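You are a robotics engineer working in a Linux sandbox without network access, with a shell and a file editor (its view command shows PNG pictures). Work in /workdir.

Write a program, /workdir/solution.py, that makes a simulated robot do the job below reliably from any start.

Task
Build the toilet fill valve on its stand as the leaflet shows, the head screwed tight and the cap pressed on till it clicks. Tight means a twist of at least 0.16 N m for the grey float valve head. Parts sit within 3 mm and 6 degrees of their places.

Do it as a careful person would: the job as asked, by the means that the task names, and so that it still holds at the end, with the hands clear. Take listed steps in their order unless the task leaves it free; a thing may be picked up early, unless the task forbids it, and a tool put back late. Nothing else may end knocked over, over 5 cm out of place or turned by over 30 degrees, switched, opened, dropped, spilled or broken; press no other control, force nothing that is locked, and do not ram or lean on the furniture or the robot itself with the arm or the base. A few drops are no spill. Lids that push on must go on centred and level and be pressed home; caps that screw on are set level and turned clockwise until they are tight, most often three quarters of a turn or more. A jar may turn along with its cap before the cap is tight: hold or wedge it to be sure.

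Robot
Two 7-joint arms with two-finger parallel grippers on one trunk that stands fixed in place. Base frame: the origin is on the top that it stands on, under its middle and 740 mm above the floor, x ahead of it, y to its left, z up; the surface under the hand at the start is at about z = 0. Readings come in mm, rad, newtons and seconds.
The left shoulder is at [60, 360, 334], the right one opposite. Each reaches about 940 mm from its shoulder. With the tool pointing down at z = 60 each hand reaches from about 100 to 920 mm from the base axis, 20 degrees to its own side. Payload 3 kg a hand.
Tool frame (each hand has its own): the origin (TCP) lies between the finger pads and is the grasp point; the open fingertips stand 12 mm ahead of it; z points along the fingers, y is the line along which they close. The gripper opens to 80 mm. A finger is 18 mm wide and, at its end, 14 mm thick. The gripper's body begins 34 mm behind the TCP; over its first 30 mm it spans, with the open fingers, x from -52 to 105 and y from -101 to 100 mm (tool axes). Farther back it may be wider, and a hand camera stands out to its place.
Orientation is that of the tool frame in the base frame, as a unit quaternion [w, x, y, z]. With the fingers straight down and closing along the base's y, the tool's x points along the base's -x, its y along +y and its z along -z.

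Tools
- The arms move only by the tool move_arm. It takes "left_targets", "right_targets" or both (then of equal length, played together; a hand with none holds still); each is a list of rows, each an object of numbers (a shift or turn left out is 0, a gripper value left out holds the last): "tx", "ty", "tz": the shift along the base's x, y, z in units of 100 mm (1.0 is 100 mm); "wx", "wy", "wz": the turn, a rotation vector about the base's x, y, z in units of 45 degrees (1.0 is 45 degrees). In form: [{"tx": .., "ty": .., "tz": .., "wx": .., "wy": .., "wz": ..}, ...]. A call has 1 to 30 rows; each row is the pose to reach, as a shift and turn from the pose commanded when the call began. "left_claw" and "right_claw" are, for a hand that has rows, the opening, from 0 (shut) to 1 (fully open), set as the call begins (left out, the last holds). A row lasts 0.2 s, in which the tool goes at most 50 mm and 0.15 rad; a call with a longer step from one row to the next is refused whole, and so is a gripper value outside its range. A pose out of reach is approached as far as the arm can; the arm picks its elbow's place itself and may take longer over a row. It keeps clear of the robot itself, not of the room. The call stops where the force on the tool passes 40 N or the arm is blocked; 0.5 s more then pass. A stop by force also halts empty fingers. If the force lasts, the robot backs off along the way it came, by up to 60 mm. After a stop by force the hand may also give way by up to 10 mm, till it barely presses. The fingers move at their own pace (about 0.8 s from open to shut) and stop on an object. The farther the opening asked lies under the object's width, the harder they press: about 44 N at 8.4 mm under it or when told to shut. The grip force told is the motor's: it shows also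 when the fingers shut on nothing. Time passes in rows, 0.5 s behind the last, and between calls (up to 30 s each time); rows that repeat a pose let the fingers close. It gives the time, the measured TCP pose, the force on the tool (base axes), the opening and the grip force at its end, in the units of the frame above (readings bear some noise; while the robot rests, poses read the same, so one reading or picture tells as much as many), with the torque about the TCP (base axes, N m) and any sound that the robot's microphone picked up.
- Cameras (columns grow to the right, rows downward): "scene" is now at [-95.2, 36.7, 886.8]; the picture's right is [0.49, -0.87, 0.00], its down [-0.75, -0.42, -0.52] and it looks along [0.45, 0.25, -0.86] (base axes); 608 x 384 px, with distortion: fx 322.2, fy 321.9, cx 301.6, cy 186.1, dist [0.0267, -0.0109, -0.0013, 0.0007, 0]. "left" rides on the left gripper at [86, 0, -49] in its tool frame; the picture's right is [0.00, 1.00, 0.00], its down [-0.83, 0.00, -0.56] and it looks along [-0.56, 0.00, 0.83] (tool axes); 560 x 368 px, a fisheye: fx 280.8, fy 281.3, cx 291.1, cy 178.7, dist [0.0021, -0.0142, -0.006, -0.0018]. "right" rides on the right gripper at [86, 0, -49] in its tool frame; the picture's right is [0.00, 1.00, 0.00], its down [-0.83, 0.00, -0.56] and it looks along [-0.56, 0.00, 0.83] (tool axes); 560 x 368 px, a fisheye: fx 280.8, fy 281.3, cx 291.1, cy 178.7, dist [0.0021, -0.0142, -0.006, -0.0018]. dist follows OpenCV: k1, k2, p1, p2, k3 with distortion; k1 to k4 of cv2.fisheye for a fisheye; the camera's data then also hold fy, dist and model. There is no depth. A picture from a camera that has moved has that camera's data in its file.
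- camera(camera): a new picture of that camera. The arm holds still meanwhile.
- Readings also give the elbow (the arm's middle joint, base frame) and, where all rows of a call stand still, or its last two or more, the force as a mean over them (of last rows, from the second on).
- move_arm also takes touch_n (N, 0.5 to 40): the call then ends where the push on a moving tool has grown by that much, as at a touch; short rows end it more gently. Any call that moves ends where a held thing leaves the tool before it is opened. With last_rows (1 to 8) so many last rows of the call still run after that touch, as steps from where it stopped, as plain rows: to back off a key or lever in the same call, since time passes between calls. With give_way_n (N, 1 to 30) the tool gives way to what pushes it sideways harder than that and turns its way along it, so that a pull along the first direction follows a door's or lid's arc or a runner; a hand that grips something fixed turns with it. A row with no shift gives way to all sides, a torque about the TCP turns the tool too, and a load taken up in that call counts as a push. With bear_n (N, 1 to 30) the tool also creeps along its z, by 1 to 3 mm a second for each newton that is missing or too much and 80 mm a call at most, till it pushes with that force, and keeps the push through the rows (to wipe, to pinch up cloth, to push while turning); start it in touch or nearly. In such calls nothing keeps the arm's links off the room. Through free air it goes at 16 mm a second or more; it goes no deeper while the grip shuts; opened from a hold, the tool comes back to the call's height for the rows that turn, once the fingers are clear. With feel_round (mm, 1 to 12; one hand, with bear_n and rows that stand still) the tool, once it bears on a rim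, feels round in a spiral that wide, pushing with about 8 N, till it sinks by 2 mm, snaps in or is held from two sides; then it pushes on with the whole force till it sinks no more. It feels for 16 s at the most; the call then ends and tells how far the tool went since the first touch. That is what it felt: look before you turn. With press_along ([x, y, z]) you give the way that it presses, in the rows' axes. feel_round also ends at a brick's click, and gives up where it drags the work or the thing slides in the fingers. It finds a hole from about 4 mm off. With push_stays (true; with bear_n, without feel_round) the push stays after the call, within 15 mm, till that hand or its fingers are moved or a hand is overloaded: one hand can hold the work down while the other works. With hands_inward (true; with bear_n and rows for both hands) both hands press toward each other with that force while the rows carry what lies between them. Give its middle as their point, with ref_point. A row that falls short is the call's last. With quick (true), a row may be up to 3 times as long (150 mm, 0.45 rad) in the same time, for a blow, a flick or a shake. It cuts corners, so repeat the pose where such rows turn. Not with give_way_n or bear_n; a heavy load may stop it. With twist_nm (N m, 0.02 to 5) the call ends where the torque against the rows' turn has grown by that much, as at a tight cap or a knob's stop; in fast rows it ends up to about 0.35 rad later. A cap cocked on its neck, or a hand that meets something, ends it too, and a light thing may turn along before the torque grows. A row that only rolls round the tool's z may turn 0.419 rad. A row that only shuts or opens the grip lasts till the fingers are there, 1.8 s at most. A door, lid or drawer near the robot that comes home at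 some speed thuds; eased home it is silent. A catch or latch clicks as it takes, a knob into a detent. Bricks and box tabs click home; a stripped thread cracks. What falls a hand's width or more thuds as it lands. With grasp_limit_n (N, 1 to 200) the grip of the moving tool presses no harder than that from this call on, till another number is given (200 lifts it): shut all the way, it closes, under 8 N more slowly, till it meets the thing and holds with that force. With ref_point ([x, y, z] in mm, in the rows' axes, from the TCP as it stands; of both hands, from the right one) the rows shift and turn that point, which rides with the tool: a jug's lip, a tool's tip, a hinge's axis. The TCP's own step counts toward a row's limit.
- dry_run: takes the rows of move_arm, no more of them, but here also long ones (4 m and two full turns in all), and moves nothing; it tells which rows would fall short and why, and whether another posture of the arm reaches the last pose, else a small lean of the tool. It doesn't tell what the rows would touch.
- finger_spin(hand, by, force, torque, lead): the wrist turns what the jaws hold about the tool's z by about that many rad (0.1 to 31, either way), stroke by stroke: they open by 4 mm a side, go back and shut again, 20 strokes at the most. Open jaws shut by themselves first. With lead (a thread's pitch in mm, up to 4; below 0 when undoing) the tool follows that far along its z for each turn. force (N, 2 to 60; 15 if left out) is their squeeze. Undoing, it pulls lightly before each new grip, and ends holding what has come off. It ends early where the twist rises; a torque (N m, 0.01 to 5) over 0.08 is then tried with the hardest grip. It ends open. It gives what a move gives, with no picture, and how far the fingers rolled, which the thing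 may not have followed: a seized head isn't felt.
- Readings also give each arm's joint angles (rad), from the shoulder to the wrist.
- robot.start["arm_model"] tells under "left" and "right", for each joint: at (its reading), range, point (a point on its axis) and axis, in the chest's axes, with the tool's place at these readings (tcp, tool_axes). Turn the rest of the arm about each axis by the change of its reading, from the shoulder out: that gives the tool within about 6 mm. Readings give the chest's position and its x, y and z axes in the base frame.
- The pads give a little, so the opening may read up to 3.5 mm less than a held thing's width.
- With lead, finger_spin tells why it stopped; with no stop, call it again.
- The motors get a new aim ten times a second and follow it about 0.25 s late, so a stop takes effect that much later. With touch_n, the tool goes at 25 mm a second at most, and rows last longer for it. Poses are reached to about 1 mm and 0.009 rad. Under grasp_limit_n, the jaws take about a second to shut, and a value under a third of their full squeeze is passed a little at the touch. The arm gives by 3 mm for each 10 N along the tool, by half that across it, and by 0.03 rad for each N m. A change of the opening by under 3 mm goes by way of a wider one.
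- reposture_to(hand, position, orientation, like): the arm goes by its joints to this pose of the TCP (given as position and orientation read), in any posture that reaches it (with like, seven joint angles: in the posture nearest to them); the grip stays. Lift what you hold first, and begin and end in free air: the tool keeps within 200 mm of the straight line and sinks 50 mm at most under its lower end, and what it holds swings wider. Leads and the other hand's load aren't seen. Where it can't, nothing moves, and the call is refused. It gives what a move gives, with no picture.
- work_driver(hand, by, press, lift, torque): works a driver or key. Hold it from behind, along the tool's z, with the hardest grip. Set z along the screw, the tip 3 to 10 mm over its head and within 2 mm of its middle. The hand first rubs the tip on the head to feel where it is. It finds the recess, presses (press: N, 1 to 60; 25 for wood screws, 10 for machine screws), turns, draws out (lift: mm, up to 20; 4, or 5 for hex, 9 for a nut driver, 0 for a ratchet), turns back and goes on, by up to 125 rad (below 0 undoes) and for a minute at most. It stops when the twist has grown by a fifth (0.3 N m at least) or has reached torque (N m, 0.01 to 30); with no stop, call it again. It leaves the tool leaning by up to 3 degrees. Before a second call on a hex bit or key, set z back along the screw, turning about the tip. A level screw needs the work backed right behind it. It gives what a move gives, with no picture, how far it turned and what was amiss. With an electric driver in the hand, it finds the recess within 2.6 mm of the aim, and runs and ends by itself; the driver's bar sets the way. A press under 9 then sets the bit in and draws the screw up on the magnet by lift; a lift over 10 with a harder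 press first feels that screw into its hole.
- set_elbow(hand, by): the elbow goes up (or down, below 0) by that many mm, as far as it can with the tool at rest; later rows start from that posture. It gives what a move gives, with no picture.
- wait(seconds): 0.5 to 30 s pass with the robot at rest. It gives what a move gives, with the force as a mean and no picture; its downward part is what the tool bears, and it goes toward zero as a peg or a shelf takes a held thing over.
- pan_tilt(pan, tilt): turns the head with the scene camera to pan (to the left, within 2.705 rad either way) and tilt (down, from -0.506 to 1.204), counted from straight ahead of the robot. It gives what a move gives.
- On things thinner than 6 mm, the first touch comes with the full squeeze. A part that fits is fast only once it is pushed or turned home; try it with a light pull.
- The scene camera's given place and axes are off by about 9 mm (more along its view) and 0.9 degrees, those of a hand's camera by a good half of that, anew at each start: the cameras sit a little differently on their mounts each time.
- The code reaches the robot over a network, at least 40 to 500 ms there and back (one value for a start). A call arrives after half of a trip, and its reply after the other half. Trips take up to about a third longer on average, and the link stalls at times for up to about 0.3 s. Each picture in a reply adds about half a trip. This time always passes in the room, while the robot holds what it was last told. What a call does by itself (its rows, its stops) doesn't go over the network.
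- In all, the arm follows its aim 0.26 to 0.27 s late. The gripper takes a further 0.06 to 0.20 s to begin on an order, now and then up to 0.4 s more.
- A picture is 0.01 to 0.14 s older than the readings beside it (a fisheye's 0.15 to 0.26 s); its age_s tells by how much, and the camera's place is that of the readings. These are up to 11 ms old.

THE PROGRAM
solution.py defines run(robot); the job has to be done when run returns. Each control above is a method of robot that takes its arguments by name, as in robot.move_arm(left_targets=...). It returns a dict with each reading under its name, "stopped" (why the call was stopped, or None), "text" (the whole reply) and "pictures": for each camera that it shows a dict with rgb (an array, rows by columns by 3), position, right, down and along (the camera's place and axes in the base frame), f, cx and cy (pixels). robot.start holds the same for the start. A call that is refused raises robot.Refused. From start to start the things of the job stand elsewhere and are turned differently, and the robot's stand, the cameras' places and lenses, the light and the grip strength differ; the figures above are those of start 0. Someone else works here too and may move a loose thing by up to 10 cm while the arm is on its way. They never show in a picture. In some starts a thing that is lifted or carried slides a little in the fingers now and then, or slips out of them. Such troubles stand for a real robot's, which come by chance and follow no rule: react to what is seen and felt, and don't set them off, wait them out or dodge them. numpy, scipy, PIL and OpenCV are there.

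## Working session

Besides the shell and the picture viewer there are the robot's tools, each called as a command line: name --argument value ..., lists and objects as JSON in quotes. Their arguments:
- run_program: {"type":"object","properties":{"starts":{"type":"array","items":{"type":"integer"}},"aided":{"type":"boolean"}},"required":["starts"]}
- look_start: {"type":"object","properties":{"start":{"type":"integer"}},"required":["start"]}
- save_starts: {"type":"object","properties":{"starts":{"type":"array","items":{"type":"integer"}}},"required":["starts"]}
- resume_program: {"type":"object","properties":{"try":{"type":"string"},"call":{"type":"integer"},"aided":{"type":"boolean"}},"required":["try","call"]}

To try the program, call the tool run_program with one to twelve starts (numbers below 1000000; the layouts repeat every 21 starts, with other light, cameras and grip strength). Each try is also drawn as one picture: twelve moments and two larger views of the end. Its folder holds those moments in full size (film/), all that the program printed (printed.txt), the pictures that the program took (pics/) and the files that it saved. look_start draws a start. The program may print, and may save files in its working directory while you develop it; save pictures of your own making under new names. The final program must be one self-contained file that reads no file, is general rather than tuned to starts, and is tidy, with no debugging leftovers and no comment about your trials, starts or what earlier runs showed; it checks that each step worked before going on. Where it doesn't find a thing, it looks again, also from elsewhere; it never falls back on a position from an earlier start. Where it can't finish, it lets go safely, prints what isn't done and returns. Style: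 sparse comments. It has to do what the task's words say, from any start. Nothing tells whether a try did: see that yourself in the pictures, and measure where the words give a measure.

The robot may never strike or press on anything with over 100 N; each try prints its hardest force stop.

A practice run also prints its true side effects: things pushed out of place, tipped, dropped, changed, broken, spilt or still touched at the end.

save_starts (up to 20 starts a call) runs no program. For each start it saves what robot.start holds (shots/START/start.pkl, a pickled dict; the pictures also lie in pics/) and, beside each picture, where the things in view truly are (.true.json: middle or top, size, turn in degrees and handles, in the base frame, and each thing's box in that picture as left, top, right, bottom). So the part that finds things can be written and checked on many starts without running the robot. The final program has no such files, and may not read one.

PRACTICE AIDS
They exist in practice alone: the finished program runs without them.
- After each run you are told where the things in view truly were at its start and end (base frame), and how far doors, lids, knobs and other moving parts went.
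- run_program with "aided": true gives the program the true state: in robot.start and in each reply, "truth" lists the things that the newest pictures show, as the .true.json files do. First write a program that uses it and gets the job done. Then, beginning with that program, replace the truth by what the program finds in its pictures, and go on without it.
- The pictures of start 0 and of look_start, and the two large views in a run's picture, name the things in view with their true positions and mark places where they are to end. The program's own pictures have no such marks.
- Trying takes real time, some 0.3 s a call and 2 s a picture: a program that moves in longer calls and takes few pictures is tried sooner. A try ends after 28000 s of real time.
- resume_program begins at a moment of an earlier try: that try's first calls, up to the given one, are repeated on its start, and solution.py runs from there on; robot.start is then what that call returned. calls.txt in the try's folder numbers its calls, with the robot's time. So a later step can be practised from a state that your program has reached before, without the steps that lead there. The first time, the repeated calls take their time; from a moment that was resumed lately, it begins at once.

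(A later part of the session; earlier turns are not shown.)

```bash
cd /workdir && sed -n 950,1434p solution.py
```

```text
        if fit < 0.33:
            return
        if self.bias is None:
            self.bias = np.clip(values - self.values, -2.5, 2.5)
        if np.any(np.abs(values - self.bias - self.values) > [1, 2.2, 2.5]):
            self.values = values - self.bias


def grasps(hand, part, place, step=15):
    """Ways to take the part, as (pose, tilt of the part against the hand's yaw, or None for a rough hold)."""
    middle = place.foot + place.axes[:, 2] * part.waist
    if place.tilt % 180:
        turns = [(place.yaw, place.tilt), (place.yaw + 180, -place.tilt)]
    else:
        yaws = hand.facing(middle) + np.arange(0, 360, step)
        turns = [(yaw, tilt) for yaw in yaws for tilt in {place.tilt, -place.tilt}]
    outline = np.array([(side * r, 0, z - part.waist) for r, z in part.profile for side in (1, -1)])
    for pitch in PITCHES:
        lowest = place.floor + lowest_height(pitch)
        for yaw, tilt in turns:
            yaw = hand.wrist_yaw(middle, yaw)
            if not tilt:
                yield raised(np.r_[place.foot + UP * (part.tips + tip_drop(pitch)), yaw, pitch], lowest), 0
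                continue
            if lowest < middle[2] + 7:
                lean = pitch + tilt
                depth = -(outline @ tool_axes(0, lean)[:, 2]).min()
                turns_up = abs(lean - np.clip(lean, *PITCH_RANGE)) <= max(25, abs(tilt) - 80)
                for skew in (0, 20, -20) if tilt % 180 else (0,):
                    pose = backed(np.r_[middle, yaw + skew, pitch], max(depth - 27, 0))
                    yield raised(pose, lowest), tilt if turns_up and not skew else None
            if tilt % 180 and part is not DIAPHRAGM:
                top = max(place.floor + 2 * part.radius - 6, lowest)
                for skew in (90, 70, 110):
                    yield np.r_[place.spot, top, hand.wrist_yaw(middle, yaw + skew), pitch], None


# ---------------------------------------------------------------- the job

LOOKOUTS = ((370, 350, 320, 0, -25), (340, 130, 330, -30, -25), (330, 560, 330, 40, -25), (330, 330, 280, -5, -42))
RESTS = {"left": (345, 640, 380, 45, 0), "right": (380, -250, 380, 0, 0)}
PECKS = [np.zeros(3)] + [heading(angle) * r for r in (1.1, 2.2) for angle in (0, 180, 60, 240, 120, 300)]
TIGHT = 0.3  # N m, a good margin over what is asked


class Job:
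    def __init__(self, robot):
        self.left, self.right = Hand(robot, "left"), Hand(robot, "right")
        self.bench = Bench([self.left.base, self.right.base])
        self.troubles = (Trouble, robot.Refused)
        self.unfastened = {HEAD, CAP}
        self.missed = {}  # where a look from close by did not bear a part out
        self.used = []    # where parts were put down
        self.untouched = set(PARTS)

    @property
    def safe_height(self):
        return self.bench.top + 60

    def park(self, hand):
        rest, hand.aim = np.array(RESTS[hand.side], float), None
        with suppress(Trouble):
            hand.go(raised(hand.pose, 300))
        if hand.reaches(hand.arc(hand.pose, rest)):
            hand.travel(rest, gap=80)
        else:
            hand.reposture(rest)

    # ---- looking

    def find_stand(self):
        hand = self.left
        for lookout in LOOKOUTS:
            hand.travel(lookout, gap=80)
            view = hand.look()
            self.bench.stand = find_stand(view)
            if self.bench.stand is not None and self.calibrate(hand, [view]):
                return
        raise Trouble("the stand was not found")

    def calibrate(self, hand, views):
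        """Looks at the stand from all round to learn how the hand's camera sits."""
        bench = self.bench
        hand.travel([*bench.stand[:2], 320, hand.facing(bench.stem) + 60 * hand.sense, 0])
        for swing, pitch, height in ((98, 0, 75), (18, -25, 125), (-72, 0, 75), (8, 0, 35)):
            yaw = hand.facing(bench.stem) + swing * hand.sense
            hand.travel([*bench.stand[:2], bench.top + height, yaw, pitch])
            views.append(hand.look())
        hand.withdraw(self.safe_height)
        mount, stand, fit = calibrate(views, hand.mount, bench.stand, bench.mounted)
        if fit > 0.4:
            hand.mount, hand.calibrated = mount, True
            if hand is self.left:
                bench.stand = stand
        return hand.calibrated

    def locate(self, part, first):
        """Looks over the bench, from one lookout after the other, till the part is seen clearly."""
        hand, bench, places = self.left, self.bench, []
        waiting = [p for p in PARTS if p not in bench.mounted]
        for i in range(len(LOOKOUTS)):
            hand.travel(LOOKOUTS[(first + i) % len(LOOKOUTS)], gap=80)
            hand.raise_elbow()
            found = bench.survey(hand.look(), waiting)
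            if part in found:
                places.append(found[part])
                if found[part].clear:
                    break
        if not places:
            raise Stuck(f"the {part.name} was not found")
        bench.loose[part] = max(places, key=lambda place: place.score)

    def confirm(self, part, seen, within):
        """Takes over a part's place as seen from close by. If that is unclear twice, the survey's holds."""
        place = self.bench.loose[part]
        if seen.fit > 0.28 and seen.fill > 0.12 and place.near(seen, within):
            self.bench.loose[part] = seen
        elif not place.near(self.missed.get(part), 8):
            self.missed[part] = place
            self.bench.disturbed.add(part)
            raise Trouble(f"the {part.name} is no longer where it was seen")

    def examine(self, part):
        """Looks at a part from two sides close by, to tell how it lies."""
        hand, spot, views = self.left, self.bench.loose[part].spot, []
        for side in (-45, 45):
            swings = sorted(range(side - 90, side + 91, 30), key=lambda swing: abs(swing - 1.2 * side))
            poses = [np.r_[spot, height, hand.facing(spot) + swing, pitch]
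                     for pitch in (12, 0, -16, -32, -47) for height in (35, 85) for swing in swings]
            if self.approach(hand, [(pose, 64) for pose in poses], part) is not None:
                views.append(hand.look())
                hand.withdraw(self.safe_height)
        if views:
            places = self.bench.resting(part, views, spot, part.rests)
            favour = 0.12 * (part in self.untouched)
            self.confirm(part, max(places, key=lambda place: place.fit + favour * (place.tilt == 0)), 15)

    def inspect(self, part):
        """How far the part on the stand is from its seat: sideways, in height and in tilt. None if it is not there."""
        hand, bench = self.left, self.bench
        seat = bench.stem + UP * part.seat
        height = max(bench.top, part.seat + part.height + 6) + 30
        hand.go(raised(hand.pose, height), gap=80)
        views = []
        for swing in sorted((80, -80), key=lambda s: abs(hand.facing(seat) + s - hand.pose[3])):
            hand.travel(np.r_[seat[:2], height, hand.facing(seat) + swing, 0])
            views.append(hand.look())
        hand.withdraw(height + 30)

        def place(x):
            return seat + x[:3], turn(np.radians([x[3], x[4], 0]))

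        fits = [fit_part(part, views, [0, 0, lift, 0, 0], [2, 2, 5, 8, 8], place, 5, bench.stack()) for lift in (0, 6)]
        x, fit = max(fits, key=lambda f: f[1])
        fill = np.mean([view.fill(part, *place(x)) for view in views])
        return np.array([np.hypot(*x[:2]), abs(x[2]), np.hypot(*x[3:])]) if fit > 0.3 and fill > 0.2 else None

    # ---- taking and putting down

    def way_in(self, hand, pose):
        """The poses from the safe height down to this one, the last stretch along the fingers."""
        reach = np.linalg.norm(pose[:2] - hand.base[:2])
        corner = backed(pose, np.clip(290 - reach, 50, 130) if pose[4] else 50)
        gate = raised(corner, self.safe_height)
        return [gate] + line(gate, corner, 25) + line(corner, backed(pose, 45), 25) + line(backed(pose, 45), pose, 16)

    def roomy(self, hand, ways, part):
        """Those of the (pose, width) that have room on the way in, as (index, opening), the safest first."""
        bench = self.bench
        doubts = {i: 2 * hand.has_failed(pose) + (hand.cramp(self.way_in(hand, pose)) > 30)
                  for i, (pose, _) in enumerate(ways) if hand.might_reach(pose)}
        for doubt in range(4):
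            rest = [i for i in doubts if doubts[i] == doubt]
            for play, margin in ((16, 7), (10, 2.5)):
                for i in list(rest):
                    descent, opening = self.way_in(hand, ways[i][0]), ways[i][1] + play
                    if (bench.room(descent, hand_points(opening), part) >= margin and
                            bench.arm_room(hand.arm, hand.joints, hand.arc(hand.pose, descent[0]) + descent) > margin):
                        rest.remove(i)
                        yield i, opening

    def passable(self, hand, poses):
        return self.bench.arm_room(hand.arm, hand.joints, poses) > 2 and hand.reaches(poses)

    def go_over(self, hand, descent, width, gap=None):
        """Goes to where the descent begins, if the arm can do both. Tells whether it still can from there."""
        route = hand.arc(hand.pose, descent[0])
        if self.bench.room(route, hand_points(width)) < 5 or not self.passable(hand, route + descent):
            return False
        hand.aim = descent[-1]
        hand.follow(route, gap)
        return self.passable(hand, descent)

    def approach(self, hand, ways, part, useful=lambda index: True):
        """Goes to just before the first of these (pose, width) that has room, is useful and is within reach.

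        Returns its index, or None.
        """
        for i, opening in self.roomy(hand, ways, part):
            pose = ways[i][0]
            descent = self.way_in(hand, pose)
            beyond = pose + np.r_[4 * unit((self.left.base - pose[:3]) * FLAT), 0, 0]
            if useful(i) and self.go_over(hand, descent + [beyond], opening, None if hand.hold else opening):
                hand.way_out = descent[::-1]
                hand.follow(descent[1:-3])
                return i
        return None

    def ranked_grasps(self, hand, part):
        """The ways to take the part as (pose, width), the easiest first, and the tilts that go with them."""
        place = self.bench.loose[part]
        easy_yaw, easy_pitch = self.left.facing(place.spot), 0
        if hand is self.right:
            easy_yaw, easy_pitch = easy_yaw + 180, 24
        hemmed_in = np.linalg.norm(place.spot - self.left.base[:2]) < 160
        ways = []
        for pose, tilt in grasps(hand, part, place, 5 if hemmed_in else 15):
            hold = Hold(part, place, pose, tilt)
            askew = place.tilt % 180 and abs(wrap(4 * hold.skew)) > 1
            cramp = hand.cramp(self.way_in(hand, pose))
            effort = (abs(pose[4] - easy_pitch) / 8 + abs(wrap(pose[3] - easy_yaw)) / 60 + cramp / 12 + (cramp > 3)
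                      + (100 + 100 * askew if hold.rough else abs(hold.tilt) / 4))
            ways.append((effort, (pose, hold.width), tilt))
        ways.sort(key=lambda way: way[0])
        return [way[1] for way in ways], [way[2] for way in ways]

    def pick(self, hand, part):
        """Takes the part and lifts it. Tells whether the hand had a way to get at it."""
        bench, place = self.bench, self.bench.loose[part]
        ways, tilts = self.ranked_grasps(hand, part)
        chosen = self.approach(hand, ways, part)
        if chosen is None:
            return False
        view, seen = hand.look(), place
        for slack in (6, 3):
            seen = bench.refit(part, [view], seen.spot, seen.yaw, seen.tilt, slack)
        self.confirm(part, seen, 7)
        seen = bench.loose[part]
        pose = ways[chosen][0] + np.r_[seen.spot - place.spot, 0, wrap(seen.yaw - place.yaw), 0]
        self.untouched.discard(part)
        hand.go(backed(pose, 25), within=1.5)
        if not hand.feel(backed(pose, 5), 5, 4):
            hand.feel(pose, 1.5, 4)
        if np.linalg.norm(hand.tcp - pose[:3]) > 4:
            bench.disturbed.add(part)
            raise Trouble(f"the fingers met something on their way to the {part.name}")
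        hand.grip()
        hold = Hold(part, seen, hand.pose, tilts[chosen])
        if abs(hand.gap - hold.width) > 4:
            bench.disturbed.add(part)
            hold = Hold(part, seen, hand.pose, None)
        if hand.gap < 3:
            raise Trouble(f"the fingers shut beside the {part.name}")
        hand.hold = hold
        del bench.loose[part]
        if hold.ready and hand is self.left:
            hold.review(hand)
        hand.follow([hand.pose + [0, 0, 6, 0, 0]])
        hand.withdraw(self.safe_height)
        return True

    def within_grasp(self, part, place):
        """Whether the left hand will have ample room to take the part from there when its turn comes."""
        hand, bench, points = self.left, self.bench.at_turn_of(part), hand_points(2 * part.radius + 16)
        descents = (self.way_in(hand, pose) for pose, tilt in grasps(hand, part, place)
                    if tilt is not None and hand.might_reach(pose))
        return any(hand.cramp(descent) < 20 and bench.room(descent, points) > 10
                   and bench.arm_room(hand.arm, hand.arm.zero, hand.arc(hand.home, descent[0]) + descent) > 16
                   for descent in descents)

    def put_down(self, hand):
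        """Sets the held part on a free spot, as nearly upright as the hand can."""
        hold, bench = hand.hold, self.bench
        hand.raise_elbow()
        ways = [hold.setting_down(spot, hand.wrist_yaw(spot, hand.facing(spot) + swing))
                for spot in bench.free_spots(self.left.base) for swing in sorted(range(-180, 180, 30), key=abs)]
        poses = [(pose, hold.width) for pose, _ in ways]

        def useful(index):
            place = ways[index][1]
            tried = any(part is hold.part and place.near(old, 10) and place.tilt == old.tilt for part, old in self.used)
            return not tried and self.within_grasp(hold.part, place)

        chosen = self.approach(hand, poses, None, useful)
        if chosen is None:
            chosen = self.approach(hand, poses, None)
        if chosen is None:
            raise Trouble(f"there is no room to put the {hold.part.name} down")
        pose, place = ways[chosen]
        hand.go(pose + [0, 0, 25, 0, 0], within=1.5)
        hand.feel(pose, 2, 4)
        hand.release()
        bench.loose[hold.part] = place
        self.used.append((hold.part, place))
        hand.withdraw(self.safe_height)

    def fetch(self, part):
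        """Takes the part, with the right hand if the left cannot. Returns the hand that has it, or None."""
        if part in self.bench.disturbed:
            self.examine(part)
        if self.pick(self.left, part):
            return self.left
        if next(self.roomy(self.right, self.ranked_grasps(self.right, part)[0], part), None):
            self.park(self.left)
            if not self.right.calibrated:
                self.calibrate(self.right, [])
            if self.pick(self.right, part):
                return self.right
            self.park(self.right)
        return None

    def shut_in(self):
        """The parts that the left hand could hardly get at once the float is on."""
        moved = {FLOAT} | {part for part, _ in self.used}
        return [part for part, place in self.bench.loose.items()
                if part not in moved and not self.within_grasp(part, place)]

    def take(self, part):
        """Tells whether the left hand has the part upright. If not, it or another part was set elsewhere."""
        early = self.shut_in() if part is FLOAT else []
        for wanted in early + [part] + self.bench.neighbours(part):
            hand = self.fetch(wanted)
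            if hand is self.left and wanted is part and hand.hold.ready:
                return True
            if hand:
                self.put_down(hand)
                if hand is self.right:
                    self.park(hand)
                return False
        raise Stuck(f"the {part.name} is out of reach")

    def recover(self, trouble):
        """Empties both hands and brings them clear."""
        print(f"Trouble: {trouble}.")
        for hand in sorted((self.left, self.right), key=lambda hand: hand.tcp[2]):
            if hand.hold:
                self.bench.disturbed.add(hand.hold.part)
            if hand.aim is not None and not isinstance(trouble, Slipped):
                hand.failed_aims.append(hand.aim)
            with suppress(*self.troubles):
                if hand.hold and not isinstance(trouble, Slipped):
                    self.unload(hand)
            with suppress(*self.troubles):
                hand.release()
                hand.withdraw(self.safe_height)
            with suppress(*self.troubles):
                self.park(hand)

    def unload(self, hand):
        """Puts the held part on a free spot or, failing that, on whatever is under it."""
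        try:
            hand.withdraw(self.safe_height)
            self.put_down(hand)
        except self.troubles as trouble:
            while hand.hold and not isinstance(trouble, Slipped) and hand.tcp[2] > 15 and not hand.lower(45, 2, 4):
                pass

    # ---- fitting

    def carry(self, hold):
        """Brings the part over the stem."""
        hand, bench, part = self.left, self.bench, hold.part
        yaws = hand.facing(bench.stem) + np.array([15, 45, -15, -45, 75, -75, 100, -105, -135, -165])
        lows = [raised(hold.pose(bench.stem + UP * part.seat, yaw), STEM.height - 28) for yaw in yaws]
        for low in sorted(lows, key=hand.has_failed):
            gate = raised(hold.pose(bench.stem + UP * (bench.top + 45), low[3]), self.safe_height)
            if bench.room([low], BODY_POINTS) > 2 and self.go_over(hand, [gate] + line(gate, low), part.width):
                return
        raise Trouble(f"the {part.name} cannot be brought over the stem")

    def enter(self, hold):
        """Lowers the part past the rim that guides it, trying round about if it catches."""
        hand, part, stem = self.left, hold.part, self.bench.stem
        gate, slides = hand.pose, part in (RING, FLOAT)

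        def caught():
            return hold.place(hand)[0][2] > part.rim - 3.5 and not (part is CAP and hand.snapped)

        for shift in PECKS if slides else PECKS[:3]:
            hand.go(raised(hand.pose, gate[2]))
            hold.review(hand)
            above = hold.pose(stem + shift + UP * (part.rim + 4), gate[3])
            hand.go(above + [0, 0, 24, 0, 0], within=1.5)
            touched = hand.feel(above, 4, 6)
            if not touched:
                hand.go(above, within=0.5)
                touched = hand.lower(16, 1.5, 14 if slides else 6)
            if touched and caught() and not slides:
                hand.bear(10, 5, feel_round=4)
            if not caught():
                return
        raise Trouble(f"the {part.name} does not go on")

    def set_on(self, hold):
        """Puts the held part on the valve and lets go of it."""
        hand = self.left
        self.bench.disturbed.add(hold.part)
        self.carry(hold)
        self.enter(hold)
        if hold.part in (RING, FLOAT):
            hand.lower(hand.tcp[2] - STEM.height + 28, 5, 14)
        elif hold.part is CAP:
            hand.bear(20, 10)
            if hand.snapped:
                self.unfastened.discard(CAP)
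        hand.release()

    def screw_head(self):
        """Turns the head clockwise, stroke by stroke, till it is tight."""
        hand = self.left
        start = np.r_[self.bench.stem + UP * (HEAD.seat + 28), hand.facing(self.bench.stem) + 80, 0]
        for _ in range(12):
            hand.go(raised(start, hand.tcp[2]), gap=HEAD.width + 14)
            hand.go(start, within=0.6)
            hand.grip()
            if abs(hand.gap - HEAD.width) > 4:
                raise Trouble("the valve head is not on the stem")
            while HEAD in self.unfastened and hand.pose[3] > start[3] - 150:
                if not hand.spin(hand.pose[3] - start[3] + 160, bear_n=3, twist_nm=0.1):
                    self.tighten()
            hand.release()
            if HEAD not in self.unfastened:
                return
        raise Trouble("the valve head does not come tight")

    def tighten(self):
        hand = self.left
        for _ in range(8):
            twist = hand.twist()
            if twist > TIGHT:
                self.unfastened.discard(HEAD)
                return
            hand.spin(np.clip((TIGHT - twist) * 30, 3, 7))

    def press(self, part, force):
        """Presses on the part's top with the shut fingers."""
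        hand, stem = self.left, self.bench.stem
        above = np.r_[stem + UP * (part.seat + part.height + 32), hand.facing(stem), 0]
        hand.travel(raised(above, hand.tcp[2]), gap=2)
        hand.go(above, within=1)
        hand.lower(21, 2, 4)
        hand.bear(force, 10)
        hand.go(above)
        self.unfastened.discard(part)

    def fit(self, part):
        """Fits the part, going by what the camera shows on the valve after each step."""
        bench, failures = self.bench, 0
        for step in range(40):
            try:
                off = self.inspect(part) if step and part not in bench.loose else None
                if off is None:
                    self.locate(part, failures // 3)
                    if self.take(part):
                        self.set_on(self.left.hold)
                elif all(off < [3, 3, 6]) and part not in self.unfastened:
                    bench.mounted.append(part)
                    return
                elif part is HEAD and part in self.unfastened:
                    self.screw_head()
                elif part in (DIAPHRAGM, CAP):
                    self.press(part, 28 if part is CAP else 6)
            except self.troubles as trouble:
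                self.recover(trouble)
                failures += {Slipped: 0, Stuck: 3}.get(type(trouble), 1)
                if failures > 12:
                    break
        raise Trouble(f"the {part.name} could not be fitted")

    def build(self):
        try:
            self.park(self.right)
            self.find_stand()
            for part in PARTS:
                self.fit(part)
        except self.troubles as trouble:
            print(f"Giving up: {trouble}.")
        with suppress(*self.troubles):
            self.park(self.left)
        missing = [part.name for part in PARTS if part not in self.bench.mounted]
        print("Not fitted: " + ", ".join(missing) + "." if missing else "The fill valve is built.")


def run(robot):
    Job(robot).build()
```

```bash
cd /workdir && python3 - <<'E'
from PIL import Image, ImageDraw
names=[262,270,279,289,322,328,335,342,348,355,367,369,373,379,406,408]
W,H=420,276
s=Image.new('RGB',(W*4,H*4))
for i,n in enumerate(names):
    im=Image.open(f'runs/048_start216/pics/{n:03d}_left.png').convert('RGB').resize((W,H))
    ImageDraw.Draw(im).text((4,4),str(n),fill=(255,255,0))
    s.paste(im,((i%4)*W,(i//4)*H))
s.save('/tmp/s216.png')
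E
sed -n 255,335p runs/048_start216/calls.txt | cut -c1-220
```

```text
255 387.6 s move_arm
256 388.5 s move_arm
257 389.3 s move_arm
258 390.2 s move_arm
259 391.6 s move_arm
260 396.7 s move_arm
261 397.9 s move_arm
262 398.9 s set_elbow
263 400.2 s dry_run
264 402.1 s move_arm
265 402.2 s dry_run
266 404.3 s move_arm
267 405.1 s move_arm
268 408.5 s move_arm
269 410.2 s move_arm
270 413.0 s move_arm
271 414.7 s move_arm
272 415.7 s move_arm
273 417.0 s move_arm
274 417.1 s dry_run
275 420.1 s move_arm
276 421.6 s move_arm
277 422.7 s move_arm
278 423.5 s move_arm
279 423.6 s dry_run
280 424.5 s move_arm
281 427.1 s move_arm
282 428.1 s set_elbow
283 428.2 s camera
284 430.7 s dry_run
285 433.9 s move_arm
286 434.1 s dry_run
287 436.0 s move_arm
288 436.1 s camera
289 439.1 s move_arm
290 439.6 s dry_run
291 445.8 s move_arm
292 446.9 s move_arm
293 447.0 s dry_run
294 448.9 s move_arm
295 449.0 s camera
296 451.4 s move_arm
297 453.6 s dry_run
298 457.5 s move_arm
299 457.6 s dry_run
300 460.3 s move_arm
301 460.4 s camera
302 461.5 s move_arm
303 463.2 s move_arm
304 464.4 s move_arm
305 465.7 s move_arm
306 466.8 s move_arm
307 466.9 s camera
308 467.9 s move_arm
309 470.8 s move_arm
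310 470.9 s dry_run
311 472.8 s move_arm
312 472.9 s dry_run
313 473.7 s move_arm
314 473.8 s camera
315 474.9 s move_arm
316 476.9 s move_arm
317 477.8 s move_arm
318 478.6 s move_arm
319 479.5 s move_arm
320 480.3 s move_arm
321 482.7 s move_arm
322 484.3 s move_arm
323 485.4 s move_arm
324 488.0 s move_arm
325 488.1 s camera
326 493.5 s move_arm
327 493.6 s camera
328 494.9 s move_arm
329 499.2 s move_arm
330 501.0 s set_elbow
331 501.1 s camera
332 502.7 s dry_run
333 504.5 s move_arm
334 504.7 s dry_run
335 506.9 s move_arm
```

View /tmp/s216.png

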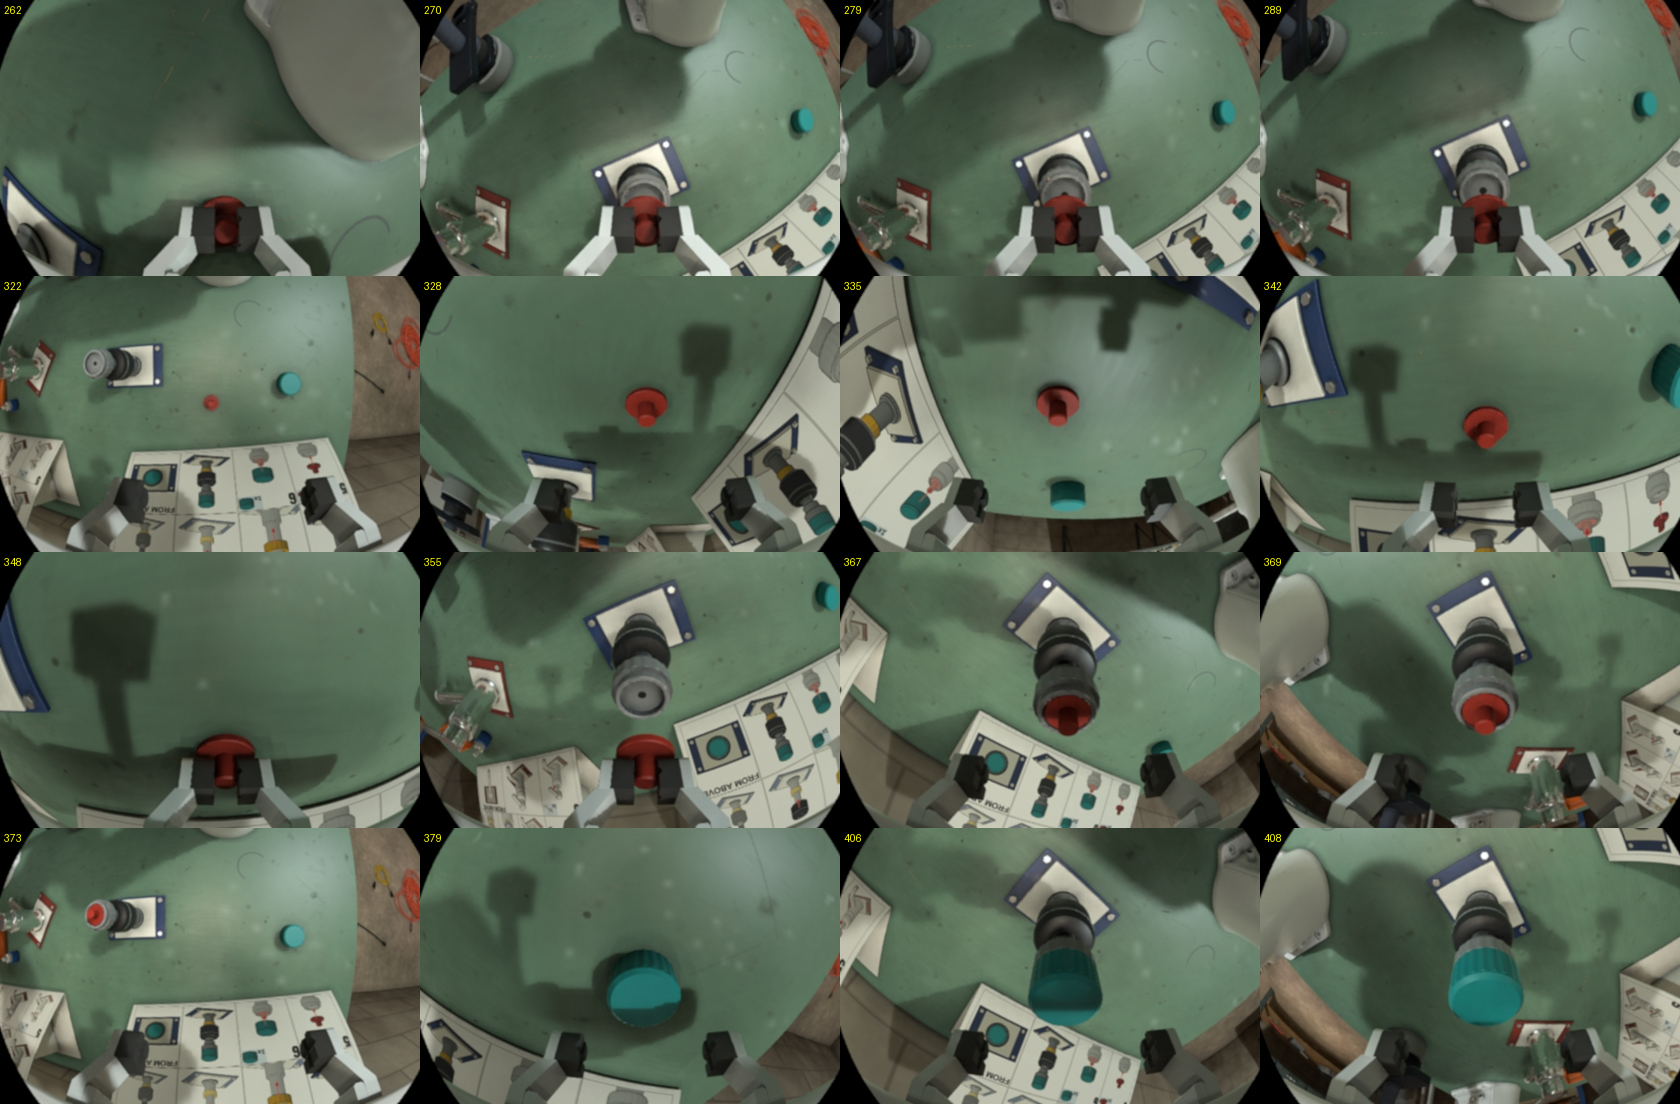

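run_program --starts '[222,223,224,225,226,227,228,229,230,234,237,240]'

```text
start 222: the program ran to its end; ended at 461 s after 288 calls; force stops 0; side effects: none; picture: runs/049_start222/film.png
truly, at the start (base frame, mm): yellow lock ring middle [199.0, 221.0, 7.0], turned -117.0 degrees; black float middle [396.0, 253.0, 22.0], turned -125.0 degrees; red diaphragm middle [279.0, 298.0, 10.0], turned -96.0 degrees; grey float valve head middle [385.0, 415.0, 19.0], turned -79.0 degrees; teal top cap middle [236.0, 508.0, 14.0], turned -71.0 degrees; fill valve leaflet middle [562.0, 301.0, 133.0], turned -86.0 degrees; mixer leaflet middle [547.0, -240.0, 133.0], turned -90.0 degrees; mixer lever middle [249.0, -137.0, 128.0], turned -35.0 degrees; chrome dome middle [268.0, -110.0, 100.0], turned -35.0 degrees
truly, at the end (base frame, mm): yellow lock ring middle [288.0, 180.0, 47.0], turned -101.0 degrees; black float middle [288.0, 180.0, 76.0], turned -130.0 degrees; grey float valve head middle [288.0, 180.0, 130.0], turned -111.0 degrees; teal top cap middle [288.0, 180.0, 155.0], turned -136.0 degrees; mixer lever middle [249.0, -137.0, 128.0], turned -35.0 degrees; chrome dome middle [268.0, -110.0, 100.0], turned -35.0 degrees; mixer leaflet middle [547.0, -240.0, 133.0], turned -90.0 degrees; new cartridge middle [357.0, -246.0, 33.0], turned -35.0 degrees; scrap tray middle [318.0, -365.0, 13.0], turned -90.0 degrees
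The fill valve is built.

start 223: the program ran to its end; ended at 513 s after 350 calls; force stops 0; side effects: none; picture: runs/049_start223/film.png
truly, at the start (base frame, mm): yellow lock ring middle [371.0, 252.0, 7.0], turned -87.0 degrees; black float middle [377.0, 336.0, 22.0], turned -93.0 degrees; red diaphragm middle [308.0, 382.0, 10.0], turned -120.0 degrees; grey float valve head middle [380.0, 455.0, 19.0], turned -91.0 degrees; teal top cap middle [231.0, 359.0, 14.0], turned -76.0 degrees; mixer lever middle [249.0, -137.0, 128.0], turned -35.0 degrees; chrome dome middle [268.0, -110.0, 100.0], turned -35.0 degrees; mixer leaflet middle [547.0, -240.0, 133.0], turned -90.0 degrees; fill valve leaflet middle [541.0, 336.0, 133.0], turned -92.0 degrees; new cartridge middle [357.0, -246.0, 33.0], turned -35.0 degrees
truly, at the end (base frame, mm): yellow lock ring middle [288.0, 180.0, 47.0], turned 34.0 degrees; black float middle [288.0, 180.0, 76.0], turned -113.0 degrees; grey float valve head middle [288.0, 180.0, 130.0], turned -102.0 degrees; teal top cap middle [288.0, 180.0, 155.0], turned -100.0 degrees; mixer lever middle [249.0, -137.0, 128.0], turned -35.0 degrees; chrome dome middle [268.0, -110.0, 100.0], turned -35.0 degrees; mixer leaflet middle [547.0, -240.0, 133.0], turned -90.0 degrees; new cartridge middle [357.0, -246.0, 33.0], turned -35.0 degrees; scrap tray middle [318.0, -365.0, 13.0], turned -90.0 degrees
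Trouble: the valve head is no longer where it was seen.
The fill valve is built.

start 224: the program ran to its end; ended at 561 s after 329 calls; force stops 0; side effects: none; picture: runs/049_start224/film.png
truly, at the start (base frame, mm): yellow lock ring middle [175.0, 280.0, 7.0], turned -109.0 degrees; black float middle [385.0, 295.0, 22.0], turned -71.0 degrees; red diaphragm middle [394.0, 362.0, 10.0], turned -85.0 degrees; grey float valve head middle [390.0, 436.0, 19.0], turned -99.0 degrees; teal top cap middle [297.0, 492.0, 14.0], turned -101.0 degrees; fill valve leaflet middle [547.0, 360.0, 133.0], turned -90.0 degrees; mixer leaflet middle [547.0, -240.0, 133.0], turned -90.0 degrees
truly, at the end (base frame, mm): yellow lock ring middle [288.0, 180.0, 47.0], turned -152.0 degrees; black float middle [288.0, 180.0, 76.0], turned -113.0 degrees; grey float valve head middle [288.0, 180.0, 130.0], turned -135.0 degrees; teal top cap middle [288.0, 180.0, 155.0], turned -157.0 degrees; mixer lever middle [249.0, -137.0, 128.0], turned -35.0 degrees; chrome dome middle [268.0, -110.0, 100.0], turned -35.0 degrees; mixer leaflet middle [547.0, -240.0, 133.0], turned -90.0 degrees; new cartridge middle [357.0, -246.0, 33.0], turned -35.0 degrees; scrap tray middle [318.0, -365.0, 13.0], turned -90.0 degrees
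Trouble: the lock ring slipped out of the fingers.
The fill valve is built.

start 225: the program ran to its end; ended at 481 s after 283 calls; force stops 0; side effects: none; picture: runs/049_start225/film.png
truly, at the start (base frame, mm): yellow lock ring middle [253.0, 296.0, 7.0], turned -88.0 degrees; black float middle [374.0, 298.0, 22.0], turned -90.0 degrees; red diaphragm middle [312.0, 280.0, 10.0], turned -84.0 degrees; grey float valve head middle [366.0, 381.0, 19.0], turned -69.0 degrees; teal top cap middle [217.0, 379.0, 14.0], turned -120.0 degrees; fill valve leaflet middle [535.0, 391.0, 133.0], turned -93.0 degrees; mixer lever middle [249.0, -137.0, 128.0], turned -35.0 degrees; chrome dome middle [268.0, -110.0, 100.0], turned -35.0 degrees
truly, at the end (base frame, mm): yellow lock ring middle [288.0, 180.0, 47.0], turned -123.0 degrees; black float middle [288.0, 180.0, 76.0], turned -86.0 degrees; grey float valve head middle [288.0, 180.0, 130.0], turned -96.0 degrees; teal top cap middle [288.0, 180.0, 155.0], turned -125.0 degrees; mixer lever middle [249.0, -137.0, 128.0], turned -35.0 degrees; chrome dome middle [268.0, -110.0, 100.0], turned -35.0 degrees; mixer leaflet middle [547.0, -240.0, 133.0], turned -90.0 degrees; new cartridge middle [357.0, -246.0, 33.0], turned -35.0 degrees; scrap tray middle [318.0, -365.0, 13.0], turned -90.0 degrees; fill valve leaflet middle [535.0, 391.0, 133.0], turned -93.0 degrees
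The fill valve is built.

start 226: the program ran to its end; ended at 450 s after 305 calls; force stops 1, the hardest at 40 N; side effects: none; picture: runs/049_start226/film.png
truly, at the start (base frame, mm): yellow lock ring middle [201.0, 184.0, 7.0], turned -68.0 degrees; black float middle [377.0, 259.0, 22.0], turned -91.0 degrees; red diaphragm middle [286.0, 434.0, 10.0], turned -88.0 degrees; grey float valve head middle [372.0, 356.0, 19.0], turned -94.0 degrees; teal top cap middle [311.0, 516.0, 14.0], turned -61.0 degrees; fill valve leaflet middle [552.0, 331.0, 133.0], turned -97.0 degrees; mixer lever middle [249.0, -137.0, 128.0], turned -35.0 degrees; chrome dome middle [268.0, -110.0, 100.0], turned -35.0 degrees
truly, at the end (base frame, mm): yellow lock ring middle [288.0, 180.0, 47.0], turned 34.0 degrees; black float middle [287.0, 180.0, 76.0], turned -97.0 degrees; grey float valve head middle [288.0, 180.0, 130.0], turned -117.0 degrees; teal top cap middle [288.0, 180.0, 155.0], turned -115.0 degrees; mixer lever middle [249.0, -137.0, 128.0], turned -35.0 degrees; chrome dome middle [268.0, -110.0, 100.0], turned -35.0 degrees; mixer leaflet middle [547.0, -240.0, 133.0], turned -90.0 degrees; new cartridge middle [357.0, -246.0, 33.0], turned -35.0 degrees; scrap tray middle [318.0, -365.0, 13.0], turned -90.0 degrees
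Trouble: the left arm stopped on its way (stopped in row 6 (left hand): the arm was blocked (arm near the robot's body); the commanded pose is now the measured one).
The fill valve is built.

start 227: the program ran to its end; ended at 400 s after 279 calls; force stops 0; side effects: none; picture: runs/049_start227/film.png
truly, at the start (base frame, mm): yellow lock ring middle [396.0, 191.0, 7.0], turned -68.0 degrees; black float middle [406.0, 314.0, 22.0], turned -105.0 degrees; red diaphragm middle [202.0, 311.0, 10.0], turned -55.0 degrees; grey float valve head middle [398.0, 431.0, 19.0], turned -92.0 degrees; teal top cap middle [261.0, 498.0, 14.0], turned -94.0 degrees; fill valve leaflet middle [564.0, 311.0, 133.0], turned -91.0 degrees; mixer lever middle [249.0, -137.0, 128.0], turned -35.0 degrees; chrome dome middle [268.0, -110.0, 100.0], turned -35.0 degrees; mixer leaflet middle [547.0, -240.0, 133.0], turned -90.0 degrees
truly, at the end (base frame, mm): yellow lock ring middle [288.0, 180.0, 47.0], turned -57.0 degrees; black float middle [288.0, 181.0, 76.0], turned -120.0 degrees; grey float valve head middle [288.0, 180.0, 130.0], turned -127.0 degrees; teal top cap middle [288.0, 180.0, 155.0], turned -153.0 degrees; mixer lever middle [249.0, -137.0, 128.0], turned -35.0 degrees; chrome dome middle [268.0, -110.0, 100.0], turned -35.0 degrees; mixer leaflet middle [547.0, -240.0, 133.0], turned -90.0 degrees; new cartridge middle [357.0, -246.0, 33.0], turned -35.0 degrees; scrap tray middle [318.0, -365.0, 13.0], turned -90.0 degrees
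The fill valve is built.

start 228: the program ran to its end; ended at 493 s after 268 calls; force stops 0; side effects: none; picture: runs/049_start228/film.png
truly, at the start (base frame, mm): yellow lock ring middle [195.0, 240.0, 7.0], turned -62.0 degrees; black float middle [370.0, 286.0, 22.0], turned -99.0 degrees; red diaphragm middle [269.0, 416.0, 10.0], turned -73.0 degrees; grey float valve head middle [371.0, 384.0, 19.0], turned -96.0 degrees; teal top cap middle [218.0, 516.0, 14.0], turned -81.0 degrees; fill valve leaflet middle [539.0, 378.0, 133.0], turned -88.0 degrees; mixer leaflet middle [547.0, -240.0, 133.0], turned -90.0 degrees; mixer lever middle [249.0, -137.0, 128.0], turned -35.0 degrees; chrome dome middle [268.0, -110.0, 100.0], turned -35.0 degrees
truly, at the end (base frame, mm): yellow lock ring middle [288.0, 180.0, 47.0], turned -28.0 degrees; black float middle [288.0, 180.0, 76.0], turned -108.0 degrees; grey float valve head middle [288.0, 180.0, 130.0], turned -124.0 degrees; teal top cap middle [288.0, 180.0, 155.0], turned -149.0 degrees; mixer lever middle [249.0, -137.0, 128.0], turned -35.0 degrees; chrome dome middle [268.0, -110.0, 100.0], turned -35.0 degrees; mixer leaflet middle [547.0, -240.0, 133.0], turned -90.0 degrees; new cartridge middle [357.0, -246.0, 33.0], turned -35.0 degrees; scrap tray middle [318.0, -365.0, 13.0], turned -90.0 degrees; fill valve leaflet middle [539.0, 378.0, 133.0], turned -88.0 degrees
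The fill valve is built.

start 229: the program ran to its end; ended at 453 s after 328 calls; force stops 0; side effects: none; picture: runs/049_start229/film.png
truly, at the start (base frame, mm): yellow lock ring middle [285.0, 312.0, 7.0], turned -116.0 degrees; black float middle [376.0, 296.0, 22.0], turned -103.0 degrees; red diaphragm middle [222.0, 333.0, 10.0], turned -107.0 degrees; grey float valve head middle [380.0, 385.0, 19.0], turned -104.0 degrees; teal top cap middle [341.0, 501.0, 14.0], turned -84.0 degrees; fill valve leaflet middle [541.0, 343.0, 133.0], turned -95.0 degrees; mixer lever middle [249.0, -137.0, 128.0], turned -35.0 degrees; mixer leaflet middle [547.0, -240.0, 133.0], turned -90.0 degrees; chrome dome middle [268.0, -110.0, 100.0], turned -35.0 degrees
truly, at the end (base frame, mm): yellow lock ring middle [288.0, 180.0, 47.0], turned -147.0 degrees; black float middle [288.0, 180.0, 76.0], turned -118.0 degrees; grey float valve head middle [288.0, 180.0, 130.0], turned -131.0 degrees; teal top cap middle [288.0, 180.0, 155.0], turned -135.0 degrees; mixer lever middle [249.0, -137.0, 128.0], turned -35.0 degrees; chrome dome middle [268.0, -110.0, 100.0], turned -35.0 degrees; mixer leaflet middle [547.0, -240.0, 133.0], turned -90.0 degrees; new cartridge middle [357.0, -246.0, 33.0], turned -35.0 degrees; scrap tray middle [318.0, -365.0, 13.0], turned -90.0 degrees
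Trouble: the lock ring is no longer where it was seen.
The fill valve is built.

start 230: the program ran to its end; ended at 480 s after 287 calls; force stops 0; side effects: none; picture: runs/049_start230/film.png
truly, at the start (base frame, mm): yellow lock ring middle [214.0, 293.0, 7.0], turned -88.0 degrees; black float middle [367.0, 334.0, 22.0], turned -101.0 degrees; red diaphragm middle [267.0, 289.0, 10.0], turned -70.0 degrees; grey float valve head middle [386.0, 431.0, 19.0], turned -93.0 degrees; teal top cap middle [205.0, 498.0, 14.0], turned -90.0 degrees; mixer lever middle [249.0, -137.0, 128.0], turned -35.0 degrees; chrome dome middle [268.0, -110.0, 100.0], turned -35.0 degrees; mixer leaflet middle [547.0, -240.0, 133.0], turned -90.0 degrees; new cartridge middle [357.0, -246.0, 33.0], turned -35.0 degrees; fill valve leaflet middle [557.0, 335.0, 133.0], turned -82.0 degrees
truly, at the end (base frame, mm): yellow lock ring middle [288.0, 180.0, 47.0], turned -123.0 degrees; black float middle [288.0, 180.0, 76.0], turned -120.0 degrees; grey float valve head middle [288.0, 180.0, 130.0], turned -128.0 degrees; teal top cap middle [288.0, 180.0, 155.0], turned -157.0 degrees; mixer lever middle [249.0, -137.0, 128.0], turned -35.0 degrees; chrome dome middle [268.0, -110.0, 100.0], turned -35.0 degrees; mixer leaflet middle [547.0, -240.0, 133.0], turned -90.0 degrees; new cartridge middle [357.0, -246.0, 33.0], turned -35.0 degrees; scrap tray middle [318.0, -365.0, 13.0], turned -90.0 degrees
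The fill valve is built.

start 234: the program ran to its end; ended at 538 s after 306 calls; force stops 0; side effects: none; picture: runs/049_start234/film.png
truly, at the start (base frame, mm): yellow lock ring middle [219.0, 321.0, 7.0], turned -74.0 degrees; black float middle [383.0, 217.0, 22.0], turned -101.0 degrees; red diaphragm middle [158.0, 271.0, 10.0], turned -90.0 degrees; grey float valve head middle [401.0, 330.0, 19.0], turned -106.0 degrees; teal top cap middle [360.0, 433.0, 14.0], turned -111.0 degrees; mixer lever middle [249.0, -137.0, 128.0], turned -35.0 degrees; chrome dome middle [268.0, -110.0, 100.0], turned -35.0 degrees; mixer leaflet middle [547.0, -240.0, 133.0], turned -90.0 degrees; fill valve leaflet middle [568.0, 282.0, 133.0], turned -87.0 degrees; new cartridge middle [357.0, -246.0, 33.0], turned -35.0 degrees
truly, at the end (base frame, mm): yellow lock ring middle [288.0, 180.0, 47.0], turned -88.0 degrees; black float middle [288.0, 180.0, 76.0], turned -101.0 degrees; grey float valve head middle [288.0, 180.0, 130.0], turned -124.0 degrees; teal top cap middle [288.0, 180.0, 155.0], turned -158.0 degrees; mixer lever middle [249.0, -137.0, 128.0], turned -35.0 degrees; chrome dome middle [268.0, -110.0, 100.0], turned -35.0 degrees; mixer leaflet middle [547.0, -240.0, 133.0], turned -90.0 degrees; new cartridge middle [357.0, -246.0, 33.0], turned -35.0 degrees; scrap tray middle [318.0, -365.0, 13.0], turned -90.0 degrees
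The fill valve is built.

start 237: the program ran to its end; ended at 438 s after 286 calls; force stops 0; side effects: none; picture: runs/049_start237/film.png
truly, at the start (base frame, mm): yellow lock ring middle [302.0, 289.0, 7.0], turned -64.0 degrees; black float middle [386.0, 320.0, 22.0], turned -102.0 degrees; red diaphragm middle [192.0, 304.0, 10.0], turned -112.0 degrees; grey float valve head middle [398.0, 403.0, 19.0], turned -90.0 degrees; teal top cap middle [324.0, 483.0, 14.0], turned -110.0 degrees; fill valve leaflet middle [547.0, 383.0, 133.0], turned -86.0 degrees; mixer leaflet middle [547.0, -240.0, 133.0], turned -90.0 degrees; mixer lever middle [249.0, -137.0, 128.0], turned -35.0 degrees; chrome dome middle [268.0, -110.0, 100.0], turned -35.0 degrees
truly, at the end (base frame, mm): yellow lock ring middle [288.0, 180.0, 47.0], turned -147.0 degrees; black float middle [288.0, 180.0, 76.0], turned -153.0 degrees; grey float valve head middle [288.0, 180.0, 130.0], turned -123.0 degrees; teal top cap middle [288.0, 180.0, 155.0], turned -158.0 degrees; mixer lever middle [249.0, -137.0, 128.0], turned -35.0 degrees; chrome dome middle [268.0, -110.0, 100.0], turned -35.0 degrees; mixer leaflet middle [547.0, -240.0, 133.0], turned -90.0 degrees; new cartridge middle [357.0, -246.0, 33.0], turned -35.0 degrees; scrap tray middle [318.0, -365.0, 13.0], turned -90.0 degrees; fill valve leaflet middle [547.0, 383.0, 133.0], turned -86.0 degrees
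The fill valve is built.

start 240: the program ran to its end; ended at 598 s after 373 calls; force stops 0; side effects: none; picture: runs/049_start240/film.png
truly, at the start (base frame, mm): yellow lock ring middle [403.0, 206.0, 7.0], turned -71.0 degrees; black float middle [371.0, 283.0, 22.0], turned -69.0 degrees; red diaphragm middle [184.0, 255.0, 10.0], turned -123.0 degrees; grey float valve head middle [406.0, 392.0, 19.0], turned -85.0 degrees; teal top cap middle [398.0, 504.0, 14.0], turned -75.0 degrees; fill valve leaflet middle [561.0, 285.0, 133.0], turned -86.0 degrees; mixer lever middle [249.0, -137.0, 128.0], turned -35.0 degrees; chrome dome middle [268.0, -110.0, 100.0], turned -35.0 degrees; mixer leaflet middle [547.0, -240.0, 133.0], turned -90.0 degrees
truly, at the end (base frame, mm): yellow lock ring middle [288.0, 180.0, 47.0], turned -79.0 degrees; black float middle [288.0, 180.0, 76.0], turned -110.0 degrees; grey float valve head middle [288.0, 180.0, 130.0], turned -127.0 degrees; teal top cap middle [288.0, 180.0, 155.0], turned -133.0 degrees; mixer lever middle [249.0, -137.0, 128.0], turned -35.0 degrees; chrome dome middle [268.0, -110.0, 100.0], turned -35.0 degrees; mixer leaflet middle [547.0, -240.0, 133.0], turned -90.0 degrees; new cartridge middle [357.0, -246.0, 33.0], turned -35.0 degrees; scrap tray middle [318.0, -365.0, 13.0], turned -90.0 degrees
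Trouble: the float slipped out of the fingers.
The fill valve is built.
```

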